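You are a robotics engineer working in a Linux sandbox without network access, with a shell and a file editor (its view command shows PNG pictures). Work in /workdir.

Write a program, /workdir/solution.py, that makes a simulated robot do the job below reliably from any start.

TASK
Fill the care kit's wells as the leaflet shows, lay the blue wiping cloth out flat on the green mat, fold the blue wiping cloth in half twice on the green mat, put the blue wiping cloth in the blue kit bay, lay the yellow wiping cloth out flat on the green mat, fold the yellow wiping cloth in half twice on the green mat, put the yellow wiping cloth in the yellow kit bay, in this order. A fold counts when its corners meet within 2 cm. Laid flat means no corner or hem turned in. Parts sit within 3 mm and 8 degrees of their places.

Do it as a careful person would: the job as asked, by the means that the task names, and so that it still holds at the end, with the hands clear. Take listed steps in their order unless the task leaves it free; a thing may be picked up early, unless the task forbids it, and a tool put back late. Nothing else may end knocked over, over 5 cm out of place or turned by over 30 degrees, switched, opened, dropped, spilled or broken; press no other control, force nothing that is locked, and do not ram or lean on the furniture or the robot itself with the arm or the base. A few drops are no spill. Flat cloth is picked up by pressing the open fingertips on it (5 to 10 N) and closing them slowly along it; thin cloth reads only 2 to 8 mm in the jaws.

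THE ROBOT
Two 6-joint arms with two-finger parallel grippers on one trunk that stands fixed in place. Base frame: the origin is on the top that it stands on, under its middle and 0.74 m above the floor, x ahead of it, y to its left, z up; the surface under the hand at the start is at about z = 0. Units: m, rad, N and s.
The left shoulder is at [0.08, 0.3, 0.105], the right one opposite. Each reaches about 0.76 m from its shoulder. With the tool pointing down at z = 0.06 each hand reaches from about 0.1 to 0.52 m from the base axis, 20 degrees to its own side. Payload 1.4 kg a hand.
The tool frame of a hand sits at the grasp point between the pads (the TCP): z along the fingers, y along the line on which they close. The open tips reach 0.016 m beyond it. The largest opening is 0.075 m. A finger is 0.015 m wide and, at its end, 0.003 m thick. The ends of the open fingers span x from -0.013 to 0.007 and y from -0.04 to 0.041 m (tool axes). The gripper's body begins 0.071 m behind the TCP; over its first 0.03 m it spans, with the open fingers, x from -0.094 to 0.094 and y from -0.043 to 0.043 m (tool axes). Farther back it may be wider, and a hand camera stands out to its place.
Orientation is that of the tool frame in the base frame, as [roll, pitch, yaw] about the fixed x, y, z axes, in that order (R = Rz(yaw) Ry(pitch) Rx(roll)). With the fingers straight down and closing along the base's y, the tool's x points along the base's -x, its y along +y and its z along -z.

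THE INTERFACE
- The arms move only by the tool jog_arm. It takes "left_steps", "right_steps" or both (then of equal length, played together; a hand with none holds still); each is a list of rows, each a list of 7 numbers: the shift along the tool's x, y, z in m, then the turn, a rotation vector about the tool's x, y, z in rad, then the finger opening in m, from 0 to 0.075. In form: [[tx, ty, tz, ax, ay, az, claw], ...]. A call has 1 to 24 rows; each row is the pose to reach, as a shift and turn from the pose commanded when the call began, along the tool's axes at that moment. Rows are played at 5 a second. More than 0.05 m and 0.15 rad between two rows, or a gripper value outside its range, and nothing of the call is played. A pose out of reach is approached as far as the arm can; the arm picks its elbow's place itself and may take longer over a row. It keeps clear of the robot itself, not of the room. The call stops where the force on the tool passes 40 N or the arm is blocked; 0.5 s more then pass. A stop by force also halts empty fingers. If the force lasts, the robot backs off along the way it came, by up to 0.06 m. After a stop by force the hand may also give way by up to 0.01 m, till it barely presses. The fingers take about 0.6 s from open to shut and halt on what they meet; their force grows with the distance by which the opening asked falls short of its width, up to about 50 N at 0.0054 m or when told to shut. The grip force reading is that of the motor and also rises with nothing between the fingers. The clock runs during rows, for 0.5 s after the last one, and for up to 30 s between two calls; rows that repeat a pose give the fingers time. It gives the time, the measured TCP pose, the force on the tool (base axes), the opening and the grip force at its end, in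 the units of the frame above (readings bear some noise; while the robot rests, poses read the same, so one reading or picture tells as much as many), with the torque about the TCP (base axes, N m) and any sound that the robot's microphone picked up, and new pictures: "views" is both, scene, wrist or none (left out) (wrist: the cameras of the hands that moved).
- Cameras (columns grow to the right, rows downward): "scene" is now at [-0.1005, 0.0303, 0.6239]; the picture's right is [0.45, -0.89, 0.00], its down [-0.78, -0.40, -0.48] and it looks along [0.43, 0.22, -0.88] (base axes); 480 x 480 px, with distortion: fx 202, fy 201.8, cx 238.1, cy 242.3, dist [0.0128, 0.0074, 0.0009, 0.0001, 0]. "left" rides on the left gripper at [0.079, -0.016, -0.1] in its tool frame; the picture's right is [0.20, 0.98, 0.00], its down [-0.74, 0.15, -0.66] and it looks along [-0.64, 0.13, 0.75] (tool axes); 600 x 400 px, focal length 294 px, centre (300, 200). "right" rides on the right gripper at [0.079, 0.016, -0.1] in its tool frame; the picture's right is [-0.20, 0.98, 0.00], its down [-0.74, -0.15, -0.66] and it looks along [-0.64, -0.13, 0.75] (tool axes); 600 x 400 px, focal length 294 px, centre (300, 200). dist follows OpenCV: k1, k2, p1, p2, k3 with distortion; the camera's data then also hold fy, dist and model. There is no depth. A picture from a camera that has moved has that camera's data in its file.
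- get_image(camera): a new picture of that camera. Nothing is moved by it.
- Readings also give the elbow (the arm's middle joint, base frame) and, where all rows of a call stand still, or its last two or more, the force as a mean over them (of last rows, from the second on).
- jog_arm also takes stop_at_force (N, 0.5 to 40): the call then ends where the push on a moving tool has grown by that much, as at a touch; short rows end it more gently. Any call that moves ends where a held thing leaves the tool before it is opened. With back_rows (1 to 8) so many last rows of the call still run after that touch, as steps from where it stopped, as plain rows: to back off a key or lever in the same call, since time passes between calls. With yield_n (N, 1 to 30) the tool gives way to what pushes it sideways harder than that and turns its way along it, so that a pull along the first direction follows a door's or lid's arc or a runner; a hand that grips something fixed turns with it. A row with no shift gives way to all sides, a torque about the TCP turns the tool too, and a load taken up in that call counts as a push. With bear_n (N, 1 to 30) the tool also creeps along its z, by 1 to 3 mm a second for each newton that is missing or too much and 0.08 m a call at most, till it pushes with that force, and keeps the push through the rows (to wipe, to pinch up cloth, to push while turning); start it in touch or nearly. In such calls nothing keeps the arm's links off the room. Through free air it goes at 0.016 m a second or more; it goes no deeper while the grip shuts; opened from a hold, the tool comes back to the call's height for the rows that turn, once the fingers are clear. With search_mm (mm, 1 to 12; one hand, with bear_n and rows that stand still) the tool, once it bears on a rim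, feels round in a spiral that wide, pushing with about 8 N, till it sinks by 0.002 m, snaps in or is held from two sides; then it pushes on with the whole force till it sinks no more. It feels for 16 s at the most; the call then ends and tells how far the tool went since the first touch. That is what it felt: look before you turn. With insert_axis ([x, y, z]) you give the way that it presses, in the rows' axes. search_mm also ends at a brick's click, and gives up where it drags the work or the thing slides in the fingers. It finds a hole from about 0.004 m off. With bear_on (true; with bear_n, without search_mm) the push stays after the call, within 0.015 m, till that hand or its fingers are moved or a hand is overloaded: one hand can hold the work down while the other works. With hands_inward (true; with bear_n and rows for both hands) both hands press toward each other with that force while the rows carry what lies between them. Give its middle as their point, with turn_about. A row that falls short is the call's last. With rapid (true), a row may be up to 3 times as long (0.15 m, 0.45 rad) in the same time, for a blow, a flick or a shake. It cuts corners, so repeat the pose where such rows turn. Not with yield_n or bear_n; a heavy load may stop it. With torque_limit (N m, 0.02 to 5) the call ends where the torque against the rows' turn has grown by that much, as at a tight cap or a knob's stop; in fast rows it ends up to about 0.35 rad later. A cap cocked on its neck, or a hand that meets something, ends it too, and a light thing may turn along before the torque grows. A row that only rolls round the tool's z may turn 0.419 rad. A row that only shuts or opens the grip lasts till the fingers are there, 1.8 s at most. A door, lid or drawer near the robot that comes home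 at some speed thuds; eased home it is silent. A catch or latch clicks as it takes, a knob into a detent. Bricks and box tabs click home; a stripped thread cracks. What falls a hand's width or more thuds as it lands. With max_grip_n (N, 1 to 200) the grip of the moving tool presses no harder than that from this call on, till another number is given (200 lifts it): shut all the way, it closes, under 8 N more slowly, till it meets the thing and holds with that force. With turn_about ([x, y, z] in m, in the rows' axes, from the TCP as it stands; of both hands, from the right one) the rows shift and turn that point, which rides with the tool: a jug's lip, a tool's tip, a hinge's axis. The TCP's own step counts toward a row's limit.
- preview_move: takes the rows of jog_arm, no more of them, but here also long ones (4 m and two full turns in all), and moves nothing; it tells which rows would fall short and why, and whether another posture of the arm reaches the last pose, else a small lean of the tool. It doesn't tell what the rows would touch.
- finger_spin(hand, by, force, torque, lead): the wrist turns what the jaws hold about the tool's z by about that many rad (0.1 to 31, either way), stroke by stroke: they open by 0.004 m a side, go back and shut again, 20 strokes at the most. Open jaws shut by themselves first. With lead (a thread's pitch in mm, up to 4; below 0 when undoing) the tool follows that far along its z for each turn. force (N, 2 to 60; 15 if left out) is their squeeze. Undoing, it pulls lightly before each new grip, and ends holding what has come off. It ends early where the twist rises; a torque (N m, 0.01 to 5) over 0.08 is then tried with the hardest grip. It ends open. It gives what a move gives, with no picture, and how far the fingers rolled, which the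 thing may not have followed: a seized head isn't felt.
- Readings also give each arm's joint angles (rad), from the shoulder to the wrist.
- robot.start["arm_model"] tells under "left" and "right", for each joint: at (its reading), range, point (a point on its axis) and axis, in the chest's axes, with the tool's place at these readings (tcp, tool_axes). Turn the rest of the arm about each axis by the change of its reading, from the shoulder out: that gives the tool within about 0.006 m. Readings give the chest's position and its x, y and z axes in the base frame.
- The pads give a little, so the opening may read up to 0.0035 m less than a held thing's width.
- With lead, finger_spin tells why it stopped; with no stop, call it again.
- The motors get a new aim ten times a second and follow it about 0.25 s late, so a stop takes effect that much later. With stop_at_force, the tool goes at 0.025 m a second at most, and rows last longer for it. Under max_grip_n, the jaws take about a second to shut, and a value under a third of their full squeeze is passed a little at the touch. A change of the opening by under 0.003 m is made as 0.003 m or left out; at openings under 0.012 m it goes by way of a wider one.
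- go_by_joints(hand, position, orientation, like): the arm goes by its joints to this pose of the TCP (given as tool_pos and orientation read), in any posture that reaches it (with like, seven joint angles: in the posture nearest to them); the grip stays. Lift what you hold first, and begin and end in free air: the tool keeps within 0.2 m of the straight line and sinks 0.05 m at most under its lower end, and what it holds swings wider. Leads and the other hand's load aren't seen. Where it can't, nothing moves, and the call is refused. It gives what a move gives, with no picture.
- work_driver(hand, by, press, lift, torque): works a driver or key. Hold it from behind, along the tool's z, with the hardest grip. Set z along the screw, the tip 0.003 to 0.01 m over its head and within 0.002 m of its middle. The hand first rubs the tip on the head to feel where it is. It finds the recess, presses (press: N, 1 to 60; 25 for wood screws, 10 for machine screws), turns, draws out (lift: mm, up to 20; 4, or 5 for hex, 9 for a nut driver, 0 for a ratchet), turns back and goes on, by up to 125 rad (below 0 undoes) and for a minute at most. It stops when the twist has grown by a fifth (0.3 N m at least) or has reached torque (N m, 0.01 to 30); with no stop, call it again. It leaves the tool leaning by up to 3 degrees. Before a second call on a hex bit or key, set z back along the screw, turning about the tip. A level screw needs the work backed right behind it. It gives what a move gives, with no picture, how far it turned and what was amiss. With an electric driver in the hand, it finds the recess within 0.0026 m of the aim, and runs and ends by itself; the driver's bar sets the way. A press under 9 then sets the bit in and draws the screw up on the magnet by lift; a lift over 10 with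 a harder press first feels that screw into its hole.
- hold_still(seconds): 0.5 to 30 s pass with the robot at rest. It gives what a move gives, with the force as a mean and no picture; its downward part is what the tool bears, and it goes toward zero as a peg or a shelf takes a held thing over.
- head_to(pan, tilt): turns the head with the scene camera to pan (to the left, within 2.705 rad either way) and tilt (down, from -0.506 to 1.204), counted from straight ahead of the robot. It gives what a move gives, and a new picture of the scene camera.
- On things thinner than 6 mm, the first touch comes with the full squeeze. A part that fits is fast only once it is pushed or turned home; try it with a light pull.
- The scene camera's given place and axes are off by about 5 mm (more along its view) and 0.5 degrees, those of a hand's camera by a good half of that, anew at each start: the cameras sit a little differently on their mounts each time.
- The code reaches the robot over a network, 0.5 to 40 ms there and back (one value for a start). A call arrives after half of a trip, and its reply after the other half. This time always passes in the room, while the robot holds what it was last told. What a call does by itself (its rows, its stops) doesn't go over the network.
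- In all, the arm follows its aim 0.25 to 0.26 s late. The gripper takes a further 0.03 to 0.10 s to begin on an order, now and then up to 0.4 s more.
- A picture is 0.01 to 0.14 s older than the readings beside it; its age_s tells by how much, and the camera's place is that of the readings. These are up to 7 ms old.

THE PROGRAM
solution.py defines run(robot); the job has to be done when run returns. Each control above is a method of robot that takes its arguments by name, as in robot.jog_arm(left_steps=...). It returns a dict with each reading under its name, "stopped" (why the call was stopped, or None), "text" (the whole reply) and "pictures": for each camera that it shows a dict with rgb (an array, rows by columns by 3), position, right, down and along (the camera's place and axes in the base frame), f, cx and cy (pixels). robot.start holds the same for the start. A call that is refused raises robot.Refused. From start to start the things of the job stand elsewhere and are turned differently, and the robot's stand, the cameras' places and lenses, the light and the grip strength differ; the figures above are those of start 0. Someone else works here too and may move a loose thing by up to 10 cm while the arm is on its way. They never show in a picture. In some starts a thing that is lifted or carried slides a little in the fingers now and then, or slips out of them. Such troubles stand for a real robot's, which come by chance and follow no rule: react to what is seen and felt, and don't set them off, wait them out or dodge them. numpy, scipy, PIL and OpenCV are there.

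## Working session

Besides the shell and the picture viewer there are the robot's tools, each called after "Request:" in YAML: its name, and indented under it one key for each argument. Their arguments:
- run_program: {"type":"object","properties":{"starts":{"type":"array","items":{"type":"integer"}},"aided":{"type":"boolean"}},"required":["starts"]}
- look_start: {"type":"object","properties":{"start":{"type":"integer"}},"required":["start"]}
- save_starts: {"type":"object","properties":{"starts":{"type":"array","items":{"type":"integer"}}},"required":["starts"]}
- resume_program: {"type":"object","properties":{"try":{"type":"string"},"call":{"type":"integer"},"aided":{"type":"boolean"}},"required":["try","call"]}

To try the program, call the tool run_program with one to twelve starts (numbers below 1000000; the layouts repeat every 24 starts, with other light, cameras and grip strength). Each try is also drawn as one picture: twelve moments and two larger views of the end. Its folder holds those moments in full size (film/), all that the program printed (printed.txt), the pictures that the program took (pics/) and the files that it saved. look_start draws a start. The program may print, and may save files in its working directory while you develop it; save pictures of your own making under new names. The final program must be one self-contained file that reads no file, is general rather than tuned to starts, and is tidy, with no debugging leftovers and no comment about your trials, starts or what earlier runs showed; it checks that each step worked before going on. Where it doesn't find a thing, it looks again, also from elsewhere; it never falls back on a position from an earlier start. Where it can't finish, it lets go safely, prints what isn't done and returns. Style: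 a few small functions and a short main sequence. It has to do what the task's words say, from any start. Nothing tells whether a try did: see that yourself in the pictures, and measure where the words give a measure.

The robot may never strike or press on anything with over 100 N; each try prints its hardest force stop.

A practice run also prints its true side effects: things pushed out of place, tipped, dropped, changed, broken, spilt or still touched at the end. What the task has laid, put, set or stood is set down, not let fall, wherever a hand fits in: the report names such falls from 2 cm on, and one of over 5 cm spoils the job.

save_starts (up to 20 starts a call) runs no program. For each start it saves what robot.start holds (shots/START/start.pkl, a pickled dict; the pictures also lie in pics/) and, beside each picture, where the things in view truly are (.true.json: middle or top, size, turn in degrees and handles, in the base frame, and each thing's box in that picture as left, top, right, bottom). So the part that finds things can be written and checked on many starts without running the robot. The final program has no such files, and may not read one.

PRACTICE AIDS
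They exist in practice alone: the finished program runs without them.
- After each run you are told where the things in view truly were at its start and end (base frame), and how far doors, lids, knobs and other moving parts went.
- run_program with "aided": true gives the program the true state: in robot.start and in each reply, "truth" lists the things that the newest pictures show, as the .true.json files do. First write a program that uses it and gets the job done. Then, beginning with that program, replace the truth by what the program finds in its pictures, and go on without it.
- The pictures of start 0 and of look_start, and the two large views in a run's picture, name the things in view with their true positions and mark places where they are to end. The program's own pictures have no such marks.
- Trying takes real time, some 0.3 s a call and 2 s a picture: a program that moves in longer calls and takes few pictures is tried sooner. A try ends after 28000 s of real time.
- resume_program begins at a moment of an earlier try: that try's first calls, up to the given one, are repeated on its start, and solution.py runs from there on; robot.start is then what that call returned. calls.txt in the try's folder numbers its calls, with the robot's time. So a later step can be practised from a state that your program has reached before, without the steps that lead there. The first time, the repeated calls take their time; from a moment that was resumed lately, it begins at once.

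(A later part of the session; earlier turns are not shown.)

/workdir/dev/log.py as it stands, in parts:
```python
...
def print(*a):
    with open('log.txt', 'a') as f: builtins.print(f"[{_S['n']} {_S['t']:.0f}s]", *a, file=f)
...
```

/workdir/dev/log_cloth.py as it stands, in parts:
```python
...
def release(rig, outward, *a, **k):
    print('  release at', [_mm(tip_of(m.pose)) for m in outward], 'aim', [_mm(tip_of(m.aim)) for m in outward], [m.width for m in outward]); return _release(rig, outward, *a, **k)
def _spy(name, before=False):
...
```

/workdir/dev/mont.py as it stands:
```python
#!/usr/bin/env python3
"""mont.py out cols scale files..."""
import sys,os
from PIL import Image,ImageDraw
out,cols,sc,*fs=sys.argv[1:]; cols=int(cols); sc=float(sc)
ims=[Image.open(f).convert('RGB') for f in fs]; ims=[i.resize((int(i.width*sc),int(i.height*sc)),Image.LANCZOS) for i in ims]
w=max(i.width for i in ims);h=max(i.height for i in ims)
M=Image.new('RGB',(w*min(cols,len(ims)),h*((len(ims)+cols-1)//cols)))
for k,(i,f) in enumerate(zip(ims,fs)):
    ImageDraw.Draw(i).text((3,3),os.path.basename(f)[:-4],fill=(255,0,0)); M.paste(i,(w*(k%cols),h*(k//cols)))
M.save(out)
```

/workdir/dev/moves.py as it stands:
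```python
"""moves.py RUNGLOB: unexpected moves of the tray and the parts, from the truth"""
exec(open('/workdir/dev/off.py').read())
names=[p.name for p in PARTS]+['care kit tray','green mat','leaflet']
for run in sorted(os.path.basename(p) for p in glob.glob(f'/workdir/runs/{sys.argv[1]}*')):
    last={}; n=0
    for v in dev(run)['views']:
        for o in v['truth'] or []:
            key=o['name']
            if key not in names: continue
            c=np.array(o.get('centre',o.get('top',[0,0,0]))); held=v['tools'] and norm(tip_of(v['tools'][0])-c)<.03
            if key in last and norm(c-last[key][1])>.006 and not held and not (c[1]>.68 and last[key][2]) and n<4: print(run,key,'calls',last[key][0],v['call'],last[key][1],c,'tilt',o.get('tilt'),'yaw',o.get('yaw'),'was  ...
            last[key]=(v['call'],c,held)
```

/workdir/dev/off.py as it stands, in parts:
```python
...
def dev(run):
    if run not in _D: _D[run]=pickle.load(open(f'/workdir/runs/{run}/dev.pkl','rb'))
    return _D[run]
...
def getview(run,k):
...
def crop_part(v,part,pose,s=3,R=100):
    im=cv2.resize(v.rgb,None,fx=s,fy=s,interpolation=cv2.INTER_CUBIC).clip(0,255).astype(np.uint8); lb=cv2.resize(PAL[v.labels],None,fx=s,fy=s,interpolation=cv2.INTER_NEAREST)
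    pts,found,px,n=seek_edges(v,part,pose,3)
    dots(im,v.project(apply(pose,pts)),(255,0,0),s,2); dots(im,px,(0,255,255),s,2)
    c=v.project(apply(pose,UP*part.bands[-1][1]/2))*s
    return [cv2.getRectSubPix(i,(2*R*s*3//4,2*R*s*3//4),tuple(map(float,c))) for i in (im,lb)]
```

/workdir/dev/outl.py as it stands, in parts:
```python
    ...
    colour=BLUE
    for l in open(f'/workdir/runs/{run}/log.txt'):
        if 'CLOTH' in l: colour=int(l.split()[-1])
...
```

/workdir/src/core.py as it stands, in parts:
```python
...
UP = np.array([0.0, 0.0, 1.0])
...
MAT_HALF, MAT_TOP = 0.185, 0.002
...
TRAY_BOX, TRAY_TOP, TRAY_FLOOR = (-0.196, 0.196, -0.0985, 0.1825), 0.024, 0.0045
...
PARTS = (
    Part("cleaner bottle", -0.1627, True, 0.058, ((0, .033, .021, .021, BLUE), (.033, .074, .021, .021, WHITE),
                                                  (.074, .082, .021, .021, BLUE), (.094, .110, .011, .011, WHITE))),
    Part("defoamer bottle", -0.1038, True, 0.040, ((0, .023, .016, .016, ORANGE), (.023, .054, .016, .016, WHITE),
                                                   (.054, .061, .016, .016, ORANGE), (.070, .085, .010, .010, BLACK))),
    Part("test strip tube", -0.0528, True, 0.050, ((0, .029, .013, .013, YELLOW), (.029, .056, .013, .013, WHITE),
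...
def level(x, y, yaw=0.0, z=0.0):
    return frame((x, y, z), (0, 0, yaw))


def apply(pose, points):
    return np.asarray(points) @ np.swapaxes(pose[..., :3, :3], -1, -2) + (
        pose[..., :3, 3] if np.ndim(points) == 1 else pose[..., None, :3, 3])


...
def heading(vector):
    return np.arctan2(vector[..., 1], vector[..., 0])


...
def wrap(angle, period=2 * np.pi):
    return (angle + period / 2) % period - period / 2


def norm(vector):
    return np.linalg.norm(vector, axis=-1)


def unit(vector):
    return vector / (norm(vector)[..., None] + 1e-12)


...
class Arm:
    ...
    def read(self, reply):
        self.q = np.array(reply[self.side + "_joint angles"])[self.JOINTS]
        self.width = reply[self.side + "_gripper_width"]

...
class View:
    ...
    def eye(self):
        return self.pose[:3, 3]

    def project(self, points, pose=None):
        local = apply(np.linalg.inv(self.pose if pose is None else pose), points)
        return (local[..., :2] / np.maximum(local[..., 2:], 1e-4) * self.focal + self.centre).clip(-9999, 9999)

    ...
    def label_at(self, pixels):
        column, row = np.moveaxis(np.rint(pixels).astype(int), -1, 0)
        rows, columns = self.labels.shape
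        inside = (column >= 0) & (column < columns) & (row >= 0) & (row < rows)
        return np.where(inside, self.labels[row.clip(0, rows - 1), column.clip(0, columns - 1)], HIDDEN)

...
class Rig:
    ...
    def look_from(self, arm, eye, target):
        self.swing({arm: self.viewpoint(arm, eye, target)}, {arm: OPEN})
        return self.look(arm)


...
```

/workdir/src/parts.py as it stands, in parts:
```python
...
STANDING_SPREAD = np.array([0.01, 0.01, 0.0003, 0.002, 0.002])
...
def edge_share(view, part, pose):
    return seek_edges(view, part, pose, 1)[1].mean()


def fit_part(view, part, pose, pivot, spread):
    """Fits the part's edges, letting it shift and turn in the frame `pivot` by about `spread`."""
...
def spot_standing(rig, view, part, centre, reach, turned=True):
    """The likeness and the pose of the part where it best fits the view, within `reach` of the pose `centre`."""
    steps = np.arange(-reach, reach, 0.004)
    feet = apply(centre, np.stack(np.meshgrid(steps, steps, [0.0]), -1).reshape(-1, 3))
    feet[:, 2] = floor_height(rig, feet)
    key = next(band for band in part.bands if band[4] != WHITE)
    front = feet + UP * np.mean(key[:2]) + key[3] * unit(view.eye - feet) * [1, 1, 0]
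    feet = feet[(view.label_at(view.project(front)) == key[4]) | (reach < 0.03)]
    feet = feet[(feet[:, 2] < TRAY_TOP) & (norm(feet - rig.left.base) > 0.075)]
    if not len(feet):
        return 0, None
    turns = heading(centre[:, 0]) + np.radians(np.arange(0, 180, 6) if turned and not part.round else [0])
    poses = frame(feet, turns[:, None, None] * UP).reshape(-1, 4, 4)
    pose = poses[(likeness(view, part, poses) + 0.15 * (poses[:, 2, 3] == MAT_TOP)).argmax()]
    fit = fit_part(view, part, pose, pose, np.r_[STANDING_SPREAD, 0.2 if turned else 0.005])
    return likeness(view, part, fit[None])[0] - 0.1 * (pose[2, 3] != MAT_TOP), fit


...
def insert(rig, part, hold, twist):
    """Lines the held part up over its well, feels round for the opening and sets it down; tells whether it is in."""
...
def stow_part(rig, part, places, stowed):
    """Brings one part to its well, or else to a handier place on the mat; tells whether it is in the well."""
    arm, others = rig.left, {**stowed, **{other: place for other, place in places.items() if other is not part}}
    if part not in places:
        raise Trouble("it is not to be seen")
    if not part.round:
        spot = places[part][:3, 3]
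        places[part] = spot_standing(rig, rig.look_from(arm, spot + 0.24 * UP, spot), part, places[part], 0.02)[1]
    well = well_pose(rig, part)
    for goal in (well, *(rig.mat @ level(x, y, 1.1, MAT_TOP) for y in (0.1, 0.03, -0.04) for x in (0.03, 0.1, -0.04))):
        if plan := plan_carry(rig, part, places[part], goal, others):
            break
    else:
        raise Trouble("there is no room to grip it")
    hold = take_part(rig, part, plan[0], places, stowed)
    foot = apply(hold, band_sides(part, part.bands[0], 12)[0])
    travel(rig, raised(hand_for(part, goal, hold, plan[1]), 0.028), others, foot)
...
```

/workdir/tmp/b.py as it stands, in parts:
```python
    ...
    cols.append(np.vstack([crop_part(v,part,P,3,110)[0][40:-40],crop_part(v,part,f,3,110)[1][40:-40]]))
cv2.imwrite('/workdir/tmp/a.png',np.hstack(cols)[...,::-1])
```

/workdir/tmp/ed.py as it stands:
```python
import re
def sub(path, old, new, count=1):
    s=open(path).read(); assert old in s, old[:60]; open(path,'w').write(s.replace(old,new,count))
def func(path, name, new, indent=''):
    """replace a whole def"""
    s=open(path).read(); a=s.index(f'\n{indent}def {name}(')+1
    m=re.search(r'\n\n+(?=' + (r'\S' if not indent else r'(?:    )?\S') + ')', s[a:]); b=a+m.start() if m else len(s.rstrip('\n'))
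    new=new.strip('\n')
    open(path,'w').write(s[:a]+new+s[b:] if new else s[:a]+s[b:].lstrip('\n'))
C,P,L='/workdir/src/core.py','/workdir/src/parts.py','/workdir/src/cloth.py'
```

```bash
cd /workdir && python3 - <<'E'
exec(open('/workdir/tmp/ed.py').read())
sub(P,'''    feet = feet[(view.label_at(view.project(front)) == key[4]) | (reach < 0.03)]
    feet = feet[(feet[:, 2] < TRAY_TOP) & (norm(feet - rig.left.base) > 0.075)]
''','''    feet = feet[(view.label_at(view.project(front)) == key[4]) & (feet[:, 2] < TRAY_TOP)
                & (norm(feet - rig.left.base) > 0.075)]
''')
sub(P,'key[3] * unit(view.eye - feet) * [1, 1, 0]','key[3] * unit((view.eye - feet) * [1, 1, 0])')
E
cat > tmp/yaw.py <<'E'
exec(open('/workdir/dev/off.py').read())
ims=[]
for run in sorted(os.path.basename(p) for p in glob.glob('/workdir/runs/048*')):
    L=open(f'/workdir/runs/{run}/log.txt').read().split('\n')
    for part in PARTS[5:]:
        for l in [l for l in L if 'PLAN '+part.name in l][:1]:
            c=int(l[1:].split()[0]); V=dev(run)['views']; k=max(v['k'] for v in V if v['call']<=c); out=[]; f=None
            ks=[k-1]
            while V[ks[0]-1]['pose'][2,3]>.2: ks.insert(0,ks[0]-1)
            v=getview(run,k); t=[o for o in v.meta['truth'] if o['name']==part.name][0]; P=np.linalg.inv(v.W)@level(*t['centre'][:2],np.radians(t['yaw']),MAT_TOP)
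            def rep(v,f): return f"{np.degrees(wrap(heading(f[:,0])-heading(P[:,0]),np.pi)):5.1f} d{norm((f-P)[:2,3])*1000:3.0f} e{edge_share(v,part,f):.1f}"
            S=[(*spot_standing(w.rig,w,part,w.rig.mat,.27),w) for w in (getview(run,kk) for kk in ks)]
            s,f,w=max(S,key=lambda e:e[0]); out.append(rep(w,f)); f0=f
            f=fit_part(v,part,f,f,np.r_[STANDING_SPREAD,.2]); out.append(rep(v,f))
            if part is PARTS[6]: ims.append(np.vstack(crop_part(v,part,f,2,90)))
            w=getview(run,k+1)
            if w.eye[2]<.2: g=fit_part(w,part,f,f,np.r_[STANDING_SPREAD,.2]); out.append(rep(w,g))
            print(run[-2:],part.name[:4],len(ks),' | '.join(out))
cv2.imwrite('/workdir/tmp/a.png',np.hstack(ims[:6])[...,::-1])
E
python3 tmp/yaw.py | paste - - | head -14
```

```text
24 fuse 1   5.9 d  2 e0.6 |   0.6 d  1 e0.7 |  -1.0 d  1 e0.4	24 hand 5  -4.7 d  3 e0.5 |  -1.1 d  1 e0.4 |  -3.6 d  3 e0.5
25 fuse 4  -6.4 d  2 e0.6 |  -0.1 d  0 e0.8 |  -0.6 d  2 e0.6	25 hand 5  -0.5 d  2 e0.6 |   0.8 d  1 e0.4 |   1.4 d  2 e0.3
26 fuse 5  -5.6 d  1 e0.6 |  -1.8 d  2 e0.6 |   0.5 d  3 e0.7	26 hand 1  -0.8 d  3 e0.8 |  -1.1 d  1 e0.5 |  -3.4 d  2 e0.3
27 fuse 5  -0.4 d  2 e0.7 |   2.0 d  1 e0.7 |  -1.7 d  2 e0.7	27 hand 1  -2.5 d  2 e0.6 |   0.1 d  1 e0.5 |  -2.4 d  1 e0.5
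28 fuse 1  -3.5 d  0 e0.6 |  -1.8 d  1 e0.8 |   0.3 d  2 e0.7	28 hand 1  -2.8 d  3 e0.7 |   1.0 d  1 e0.4 |  -1.6 d  3 e0.4
29 fuse 4   3.3 d  1 e0.5 |   1.9 d  1 e0.7 |   0.3 d  1 e0.6	29 hand 1   1.4 d  2 e0.6 |  -0.2 d  0 e0.5 |   0.3 d  1 e0.4
30 fuse 1  -4.8 d  1 e0.6 |  -1.7 d  1 e0.7 |   0.0 d  2 e0.6	30 hand 1   0.6 d  2 e0.5 |   1.4 d  1 e0.3 |  -0.3 d  2 e0.4
31 fuse 1  -6.3 d  1 e0.6 |  -2.5 d  0 e0.7 |  -0.7 d  2 e0.6	31 hand 3   2.8 d  2 e0.5 |  -0.6 d  1 e0.4 |  -0.1 d  2 e0.5
32 fuse 5  -0.1 d  1 e0.6 |   1.0 d  1 e0.7 |   1.1 d  2 e0.4	32 hand 5  -2.2 d  2 e0.5 |  -0.0 d  1 e0.5 |   1.6 d  2 e0.4
33 hand 4   0.6 d  2 e0.4 |  -0.3 d  0 e0.5 |   0.2 d  2 e0.5	35 fuse 3   0.5 d  1 e0.6 |   0.2 d  1 e0.9 |  -1.1 d  2 e0.6
35 hand 3   0.2 d  2 e0.5 |   0.1 d  0 e0.5	
```

View /workdir/tmp/a.png

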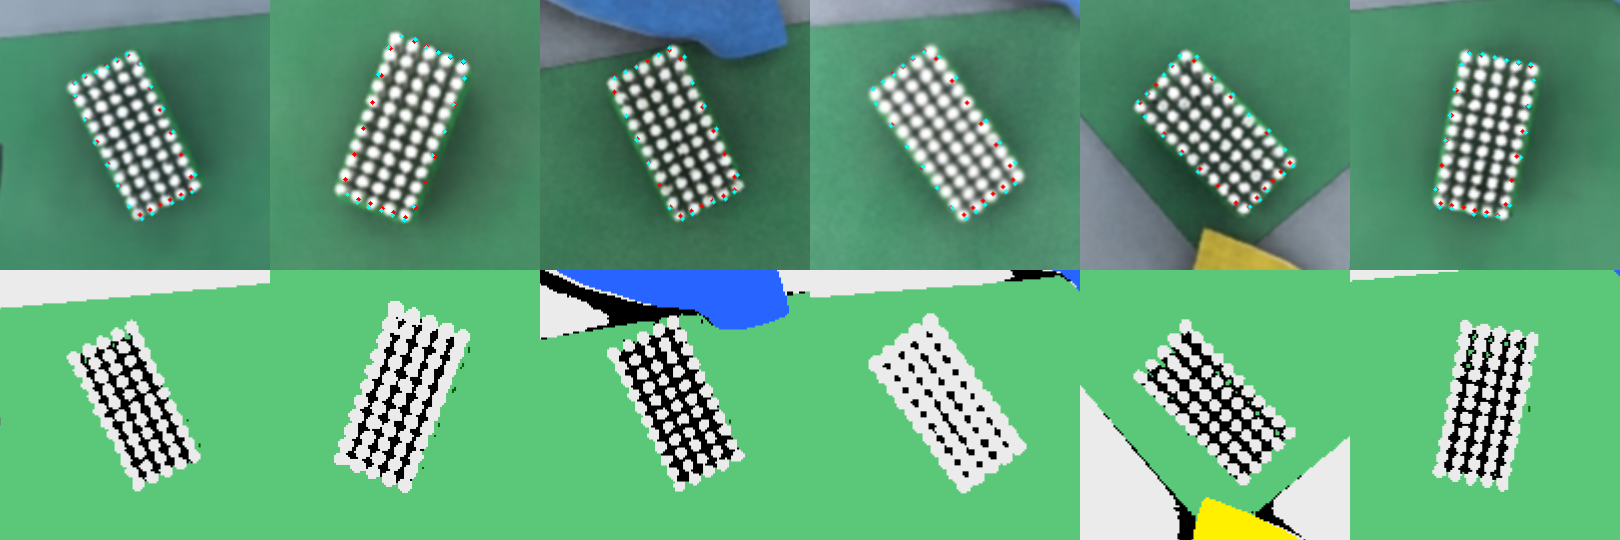

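```bash
cd /workdir && python3 - <<'E'
exec(open('/workdir/tmp/ed.py').read())
sub(P,'''        spot = places[part][:3, 3]
        places[part] = spot_standing(rig, rig.look_from(arm, spot + 0.24 * UP, spot), part, places[part], 0.02)[1]
''','''        view = rig.look_from(arm, apply(places[part], 0.24 * UP), places[part][:3, 3])
        places[part] = fit_part(view, part, places[part], places[part], np.r_[STANDING_SPREAD, 0.2])
''')
E
for k in 27 30 35 26; do echo -n "$k: "; grep -E "SIGHT|PINCH|FOLD" runs/048_start$k/log.txt | sed -E "s/^\[([0-9]+) [0-9]+s\] SIGHT v [0-9]+ area ([0-9.]+) stray ([0-9.inf]+).*/| \1 a\2 s\3/; s/.*PINCH \[\('(.)[a-z]*', \[([0-9-]+), ([0-9-]+)\].*\('(.)[a-z]*', \[([0-9-]+), ([0-9-]+)\].*/\1\2 \4\5/; s/.*PINCH \[\('(.)[a-z]*', \[([0-9-]+), ([0-9-]+)\].*/one/" | tr '\n' ' ' | cut -c1-800; echo; done; python3 dev/mont.py tmp/a.png 6 0.55 $(ls runs/048_start27/top_*.png | head -12) $(ls runs/048_start30/top_*.png | head -12)
```

```text
27: | 175 a0.24 s53.6 l278 r413 | 219 a0.5 s16.2 l377 r180 | 274 a0.91 s26.3 l477 r394 | 328 a0.98 s10.2 l470 r431 | 357 a0.99 s22.3 l474 r467 | 411 a0.98 s21.7 l483 r470 | 440 a1.02 s16.1 l484 r470 | 465 a1.01 s16.2 l475 r476 | 489 a0.98 s15.1 l462 r477 | 527 a1.0 s17.5 l475 r471 | 555 a0.97 s15.7 l478 r475 | 580 a1.02 s15.8 l471 r475 | 608 a1.0 s14.6 l481 r473 | 633 a1.02 s16.0 l474 r467 

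30: | 189 a0.23 s25.8 l276 r412 | 227 a0.68 s27.9 l440 r382 | 265 a0.66 s17.9 l185 r317 | 289 a0.53 s80.6 one | 307 a0.29 s54.7 l349 r374 | 353 a0.48 s77.3 l393 r169 | 378 a0.69 s14.0 l191 r164 | 438 a0.76 s18.9 l438 r305 | 461 a0.96 s31.0 l455 r417 | 497 a0.88 s29.2 l443 r392 | 520 a0.97 s31.9 l454 r408 | 570 a0.9 s33.0 l198 r166 | 594 a0.92 s36.3 l190 r167 | 639 a0.98 s13.5 | 657 a0.98 s11.0 | 670 a0.98 s12.3 l472 r437 

35: | 195 a0.23 s50.6 l284 r379 | 240 a0.45 s21.4 l372 r168 | 274 a0.41 s66.8 l366 r373 | 300 a0.39 s61.4 one | 326 a0.41 s45.0 l365 r506 | 382 a0.62 s26.1 l421 r293 | 407 a0.99 s5.6 l486 r484 | 433 a1.01 s11.5 l488 r485 | 459 a0.96 s22.7 l489 r491 | 498 a0.98 s14.1 | 512 a0.98 s8.7 [512 717s] FOLD1 l199 r195 | 567 a0.48 s19.6 l343 r335 | 593 a0.56 s15.5 l214 r235 | 619 a0.59 s16.5 one | 654 a0.32 s56.0 one | 692 a0.35 s83.3 one | 718 a0.35 s39.9 l364 r562 | 775 a0.32 s18.4 l368 r396 | 802 a0.77 s37.4 l439 r203 | 837 a0.44 s24.7 one | 864 a0.35 s24.6 l360 r453 | 926 a0.35 sinf l347 r462 | 984 a0.35 s31.5 l360 r451 | 1024 a0.75 s21.0 l446 r377 | 1075 a1.0 s12.2 | 1084 a1.0 s12.4 l206 r204 

26: | 268 a0.24 s27.1 l286 r383 | 321 a0.43 s15.2 l364 r188 | 350 a0.94 s15.7 l488 r441 | 373 a0.9 s19.7 l490 r430 | 398 a0.91 s36.2 l492 r414 | 422 a0.94 s20.3 | 431 a0.94 s25.8 | 440 a0.93 s26.0 l490 r447 | 471 a0.89 s30.7 l490 r446 | 494 a0.96 s18.0 | 507 a0.94 s26.4 l479 r450 | 530 a0.97 s13.5 | 544 a0.96 s16.8 l490 r469 | 582 a0.95 s18.6 | 600 a0.95 s27.8 l472 r443 | 628 a0.97 s15.5 | 641 a0.96 s21.6 l486 r464 | 681 a0.93 s20.8 | 690 a0.94 s21.5 l475 r435 | 728 a0.9 s31.3 l484 r430 | 752 a0.95 s19.6 | 766 a0.96 s20.3 l483 r436 
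```

View /workdir/tmp/a.png

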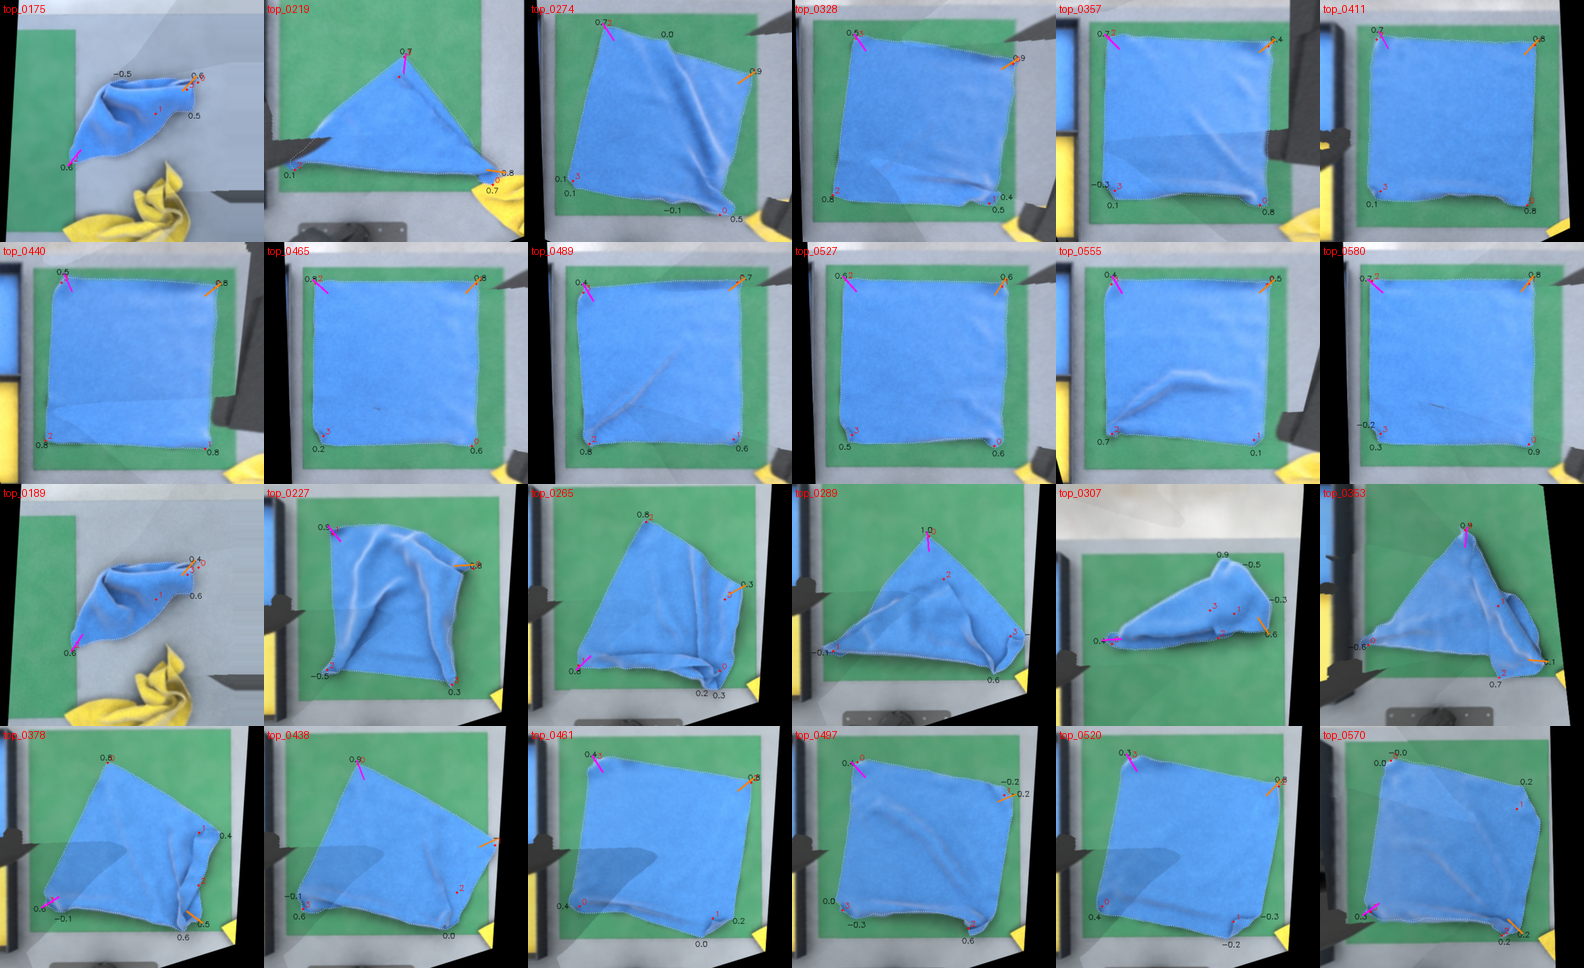

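```bash
cd /workdir; cat > dev/folds.py <<'E'
"""folds.py RUNGLOB: corner errors of fold 1 from the logs"""
import sys,glob,re,ast,numpy as np
for f in sorted(glob.glob(f'/workdir/runs/{sys.argv[1]}*/log.txt')):
    L=open(f).read().split('\n'); arr=lambda l:np.array(ast.literal_eval(re.search(r'\[\[.*?\]\]',l).group()))
    for i,l in enumerate(L):
        if l.endswith('FOLD1'):
            F=arr(L[i-1]); B=arr(L[i-2]); c=F[:,:2].mean(0); order=np.argsort((np.arctan2(*(F[:,:2]-c).T[::-1])-np.pi/2)%(2*np.pi)); F=F[order]; B=B[np.argsort((np.arctan2(*(B-c).T[::-1])-np.pi/2)%(2*np.pi))]
            H=[m for m in L[i:i+30] if '] half' in m]
            if not H: continue
            H=arr(H[0])[order]; R=[m for m in L[i:i+30] if 'release at' in m and m.count('[')>7][0]; w=re.findall(r'\[([0-9., ]*)\]$',R)[0]; T=arr(R); n=sum(' nip [' in m for m in L[i:L.index(R)])
            print(f.split('/')[-2][-2:],l.split()[0][1:],'flat-box',[(*(F[k,:2]-B[k]).tolist(),int(F[k,2])) for k in range(4)],'nips',n,w)
            print('      top-box',[(*(H[k,:2]-B[3-k]).tolist(),int(H[k,2])) for k in (0,1)],'bot-box',[(*(H[k,:2]-B[k]).tolist(),int(H[k,2])) for k in (3,2)],'tip-box',[(T[k,:2]-B[3-k]).tolist() for k in (0,1)])
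E
python3 dev/folds.py 048 | head -20; python3 dev/mont.py tmp/a.png 6 0.78 $(for k in 25 28 31 32; do ls runs/048_start$k/close_*.png | sed -n '1,3p;5,7p'; done)
```

```text
25 333 flat-box [(12, -13, 13), (4, 3, 17), (-7, 7, 12), (-4, -4, 3)] nips 2 0.0014, 0.0016
      top-box [(-9, -15, 6), (-14, 1, 10)] bot-box [(-8, -3, 3), (-12, 8, 12)] tip-box [[-27, -23], [-25, 19]]
25 621 flat-box [(7, -17, 19), (5, 7, 3), (0, -4, 7), (-4, -6, 3)] nips 2 0.0016, 0.0016
      top-box [(-1, -14, 16), (-28, 0, 18)] bot-box [(-9, -4, 3), (-1, -1, 6)] tip-box [[-20, -16], [-26, 6]]
28 458 flat-box [(2, -7, 4), (-7, 17, 3), (-4, 8, 3), (-5, -3, 3)] nips 2 0.0023, 0.0017
      top-box [(-17, -19, 15), (-2, 10, 10)] bot-box [(-8, -6, 3), (-12, 0, 3)] tip-box [[-26, -19], [-24, 17]]
28 615 flat-box [(9, -6, 3), (1, 5, 10), (0, 2, 3), (-5, -2, 11)] nips 2 0.0017, 0.0017
      top-box [(-23, -20, 15), (-15, 2, 11)] bot-box [(-7, -1, 9), (-3, 2, 3)] tip-box [[-29, -21], [-30, 15]]
31 391 flat-box [(0, -2, 3), (1, 3, 15), (-5, 8, 14), (-11, -10, 3)] nips 4 0.0018, 0.0018
      top-box [(-2, -28, 17), (-23, 5, 7)] bot-box [(-12, -10, 3), (-8, 9, 14)] tip-box [[-28, -23], [-29, 19]]
31 623 flat-box [(10, -2, 10), (8, 13, 12), (-3, 8, 11), (-2, -3, 3)] nips 2 0.0018, 0.0021
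      top-box [(-1, -13, 15), (-24, -3, 11)] bot-box [(-8, -1, 3), (-2, 8, 11)] tip-box [[-23, -20], [-26, 15]]
32 336 flat-box [(3, -8, 12), (-3, 5, 3), (-4, 6, 3), (-1, 1, 6)] nips 6 0.0016, 0.0016
      top-box [(-9, -15, 11), (-12, -1, 8)] bot-box [(-7, 2, 6), (-3, 6, 3)] tip-box [[-26, -27], [-25, 19]]
32 737 flat-box [(4, 0, 14), (7, 14, 12), (-3, 8, 3), (-7, -6, 11)] nips 2 0.0016, 0.0016
      top-box [(-20, -14, 26), (-9, 10, 6)] bot-box [(-7, -6, 11), (-3, 11, 3)] tip-box [[-27, -25], [-24, 20]]
```

View /workdir/tmp/a.png

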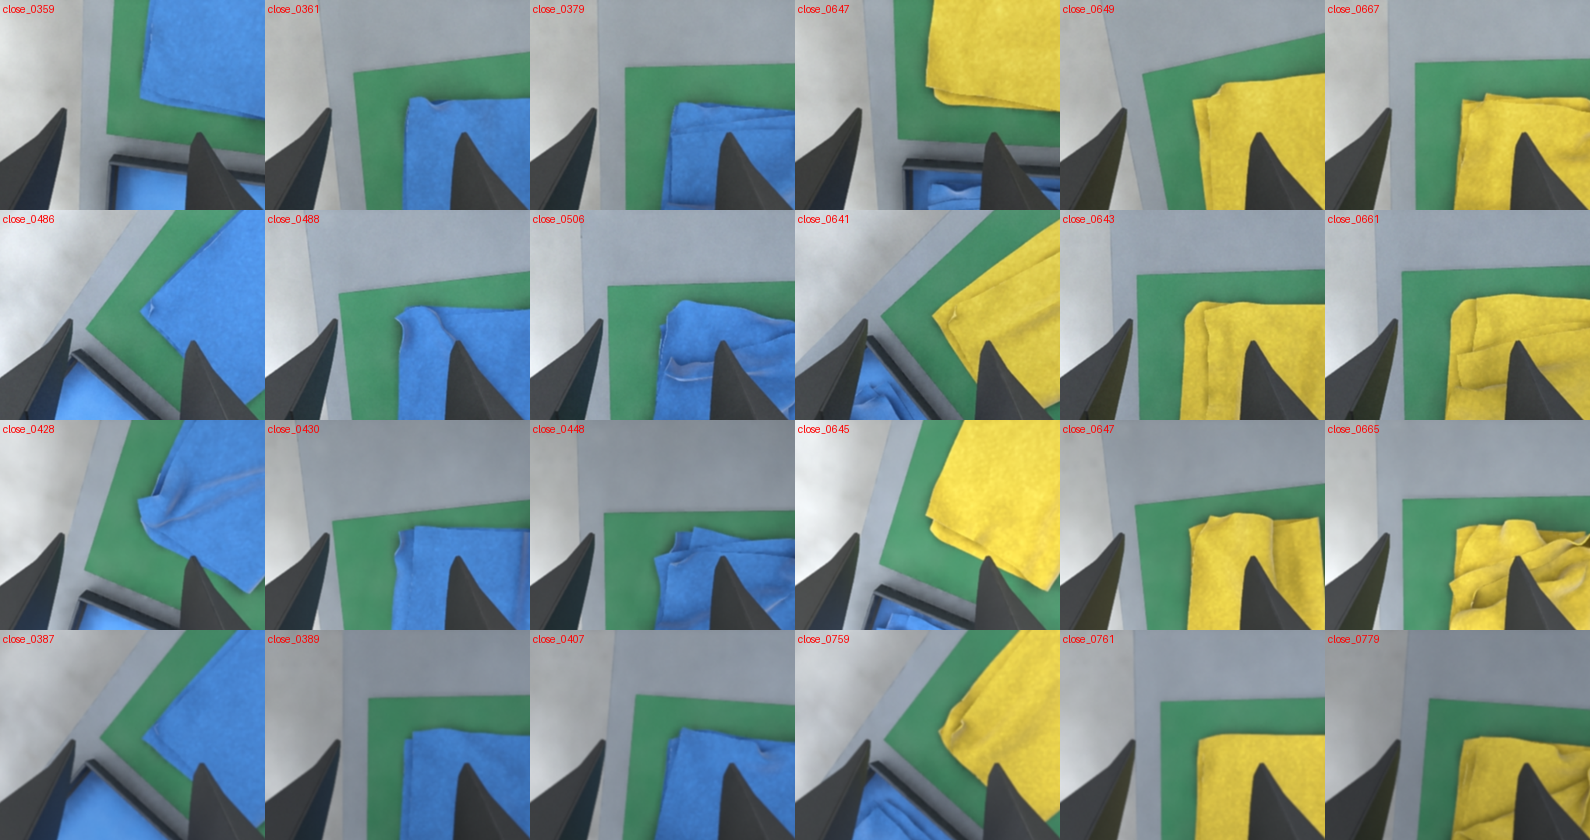

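```bash
cd /workdir && wc -l src/*.py dev/*.py
```

```text
   452 src/cloth.py
   558 src/core.py
     8 src/main.py
   329 src/parts.py
    78 dev/cal0.py
    28 dev/cal1.py
    37 dev/cal2.py
     7 dev/crops.py
    33 dev/dry.py
    15 dev/e1.py
    19 dev/e2.py
    39 dev/e3.py
    11 dev/e4.py
    12 dev/folds.py
    80 dev/kin0.py
    65 dev/log.py
    61 dev/log_cloth.py
    13 dev/log_parts.py
    25 dev/m_c1.py
    23 dev/m_c10.py
    26 dev/m_c11.py
     6 dev/m_c12.py
     9 dev/m_c13.py
    29 dev/m_c2.py
    40 dev/m_c3.py
    35 dev/m_c4.py
     6 dev/m_c5.py
    10 dev/m_c6.py
    30 dev/m_c7.py
    19 dev/m_c8.py
    16 dev/m_c9.py
     9 dev/m_d1.py
    26 dev/m_d2.py
    11 dev/m_dry.py
    33 dev/m_f1.py
    14 dev/m_stiff.py
    11 dev/mont.py
    12 dev/moves.py
    29 dev/off.py
    15 dev/outl.py
     5 dev/pics.py
     6 dev/plays.py
    15 dev/pv.py
     2 dev/quiet.py
    16 dev/tex.py
    17 dev/tex2.py
     8 dev/viz.py
  2348 total
```

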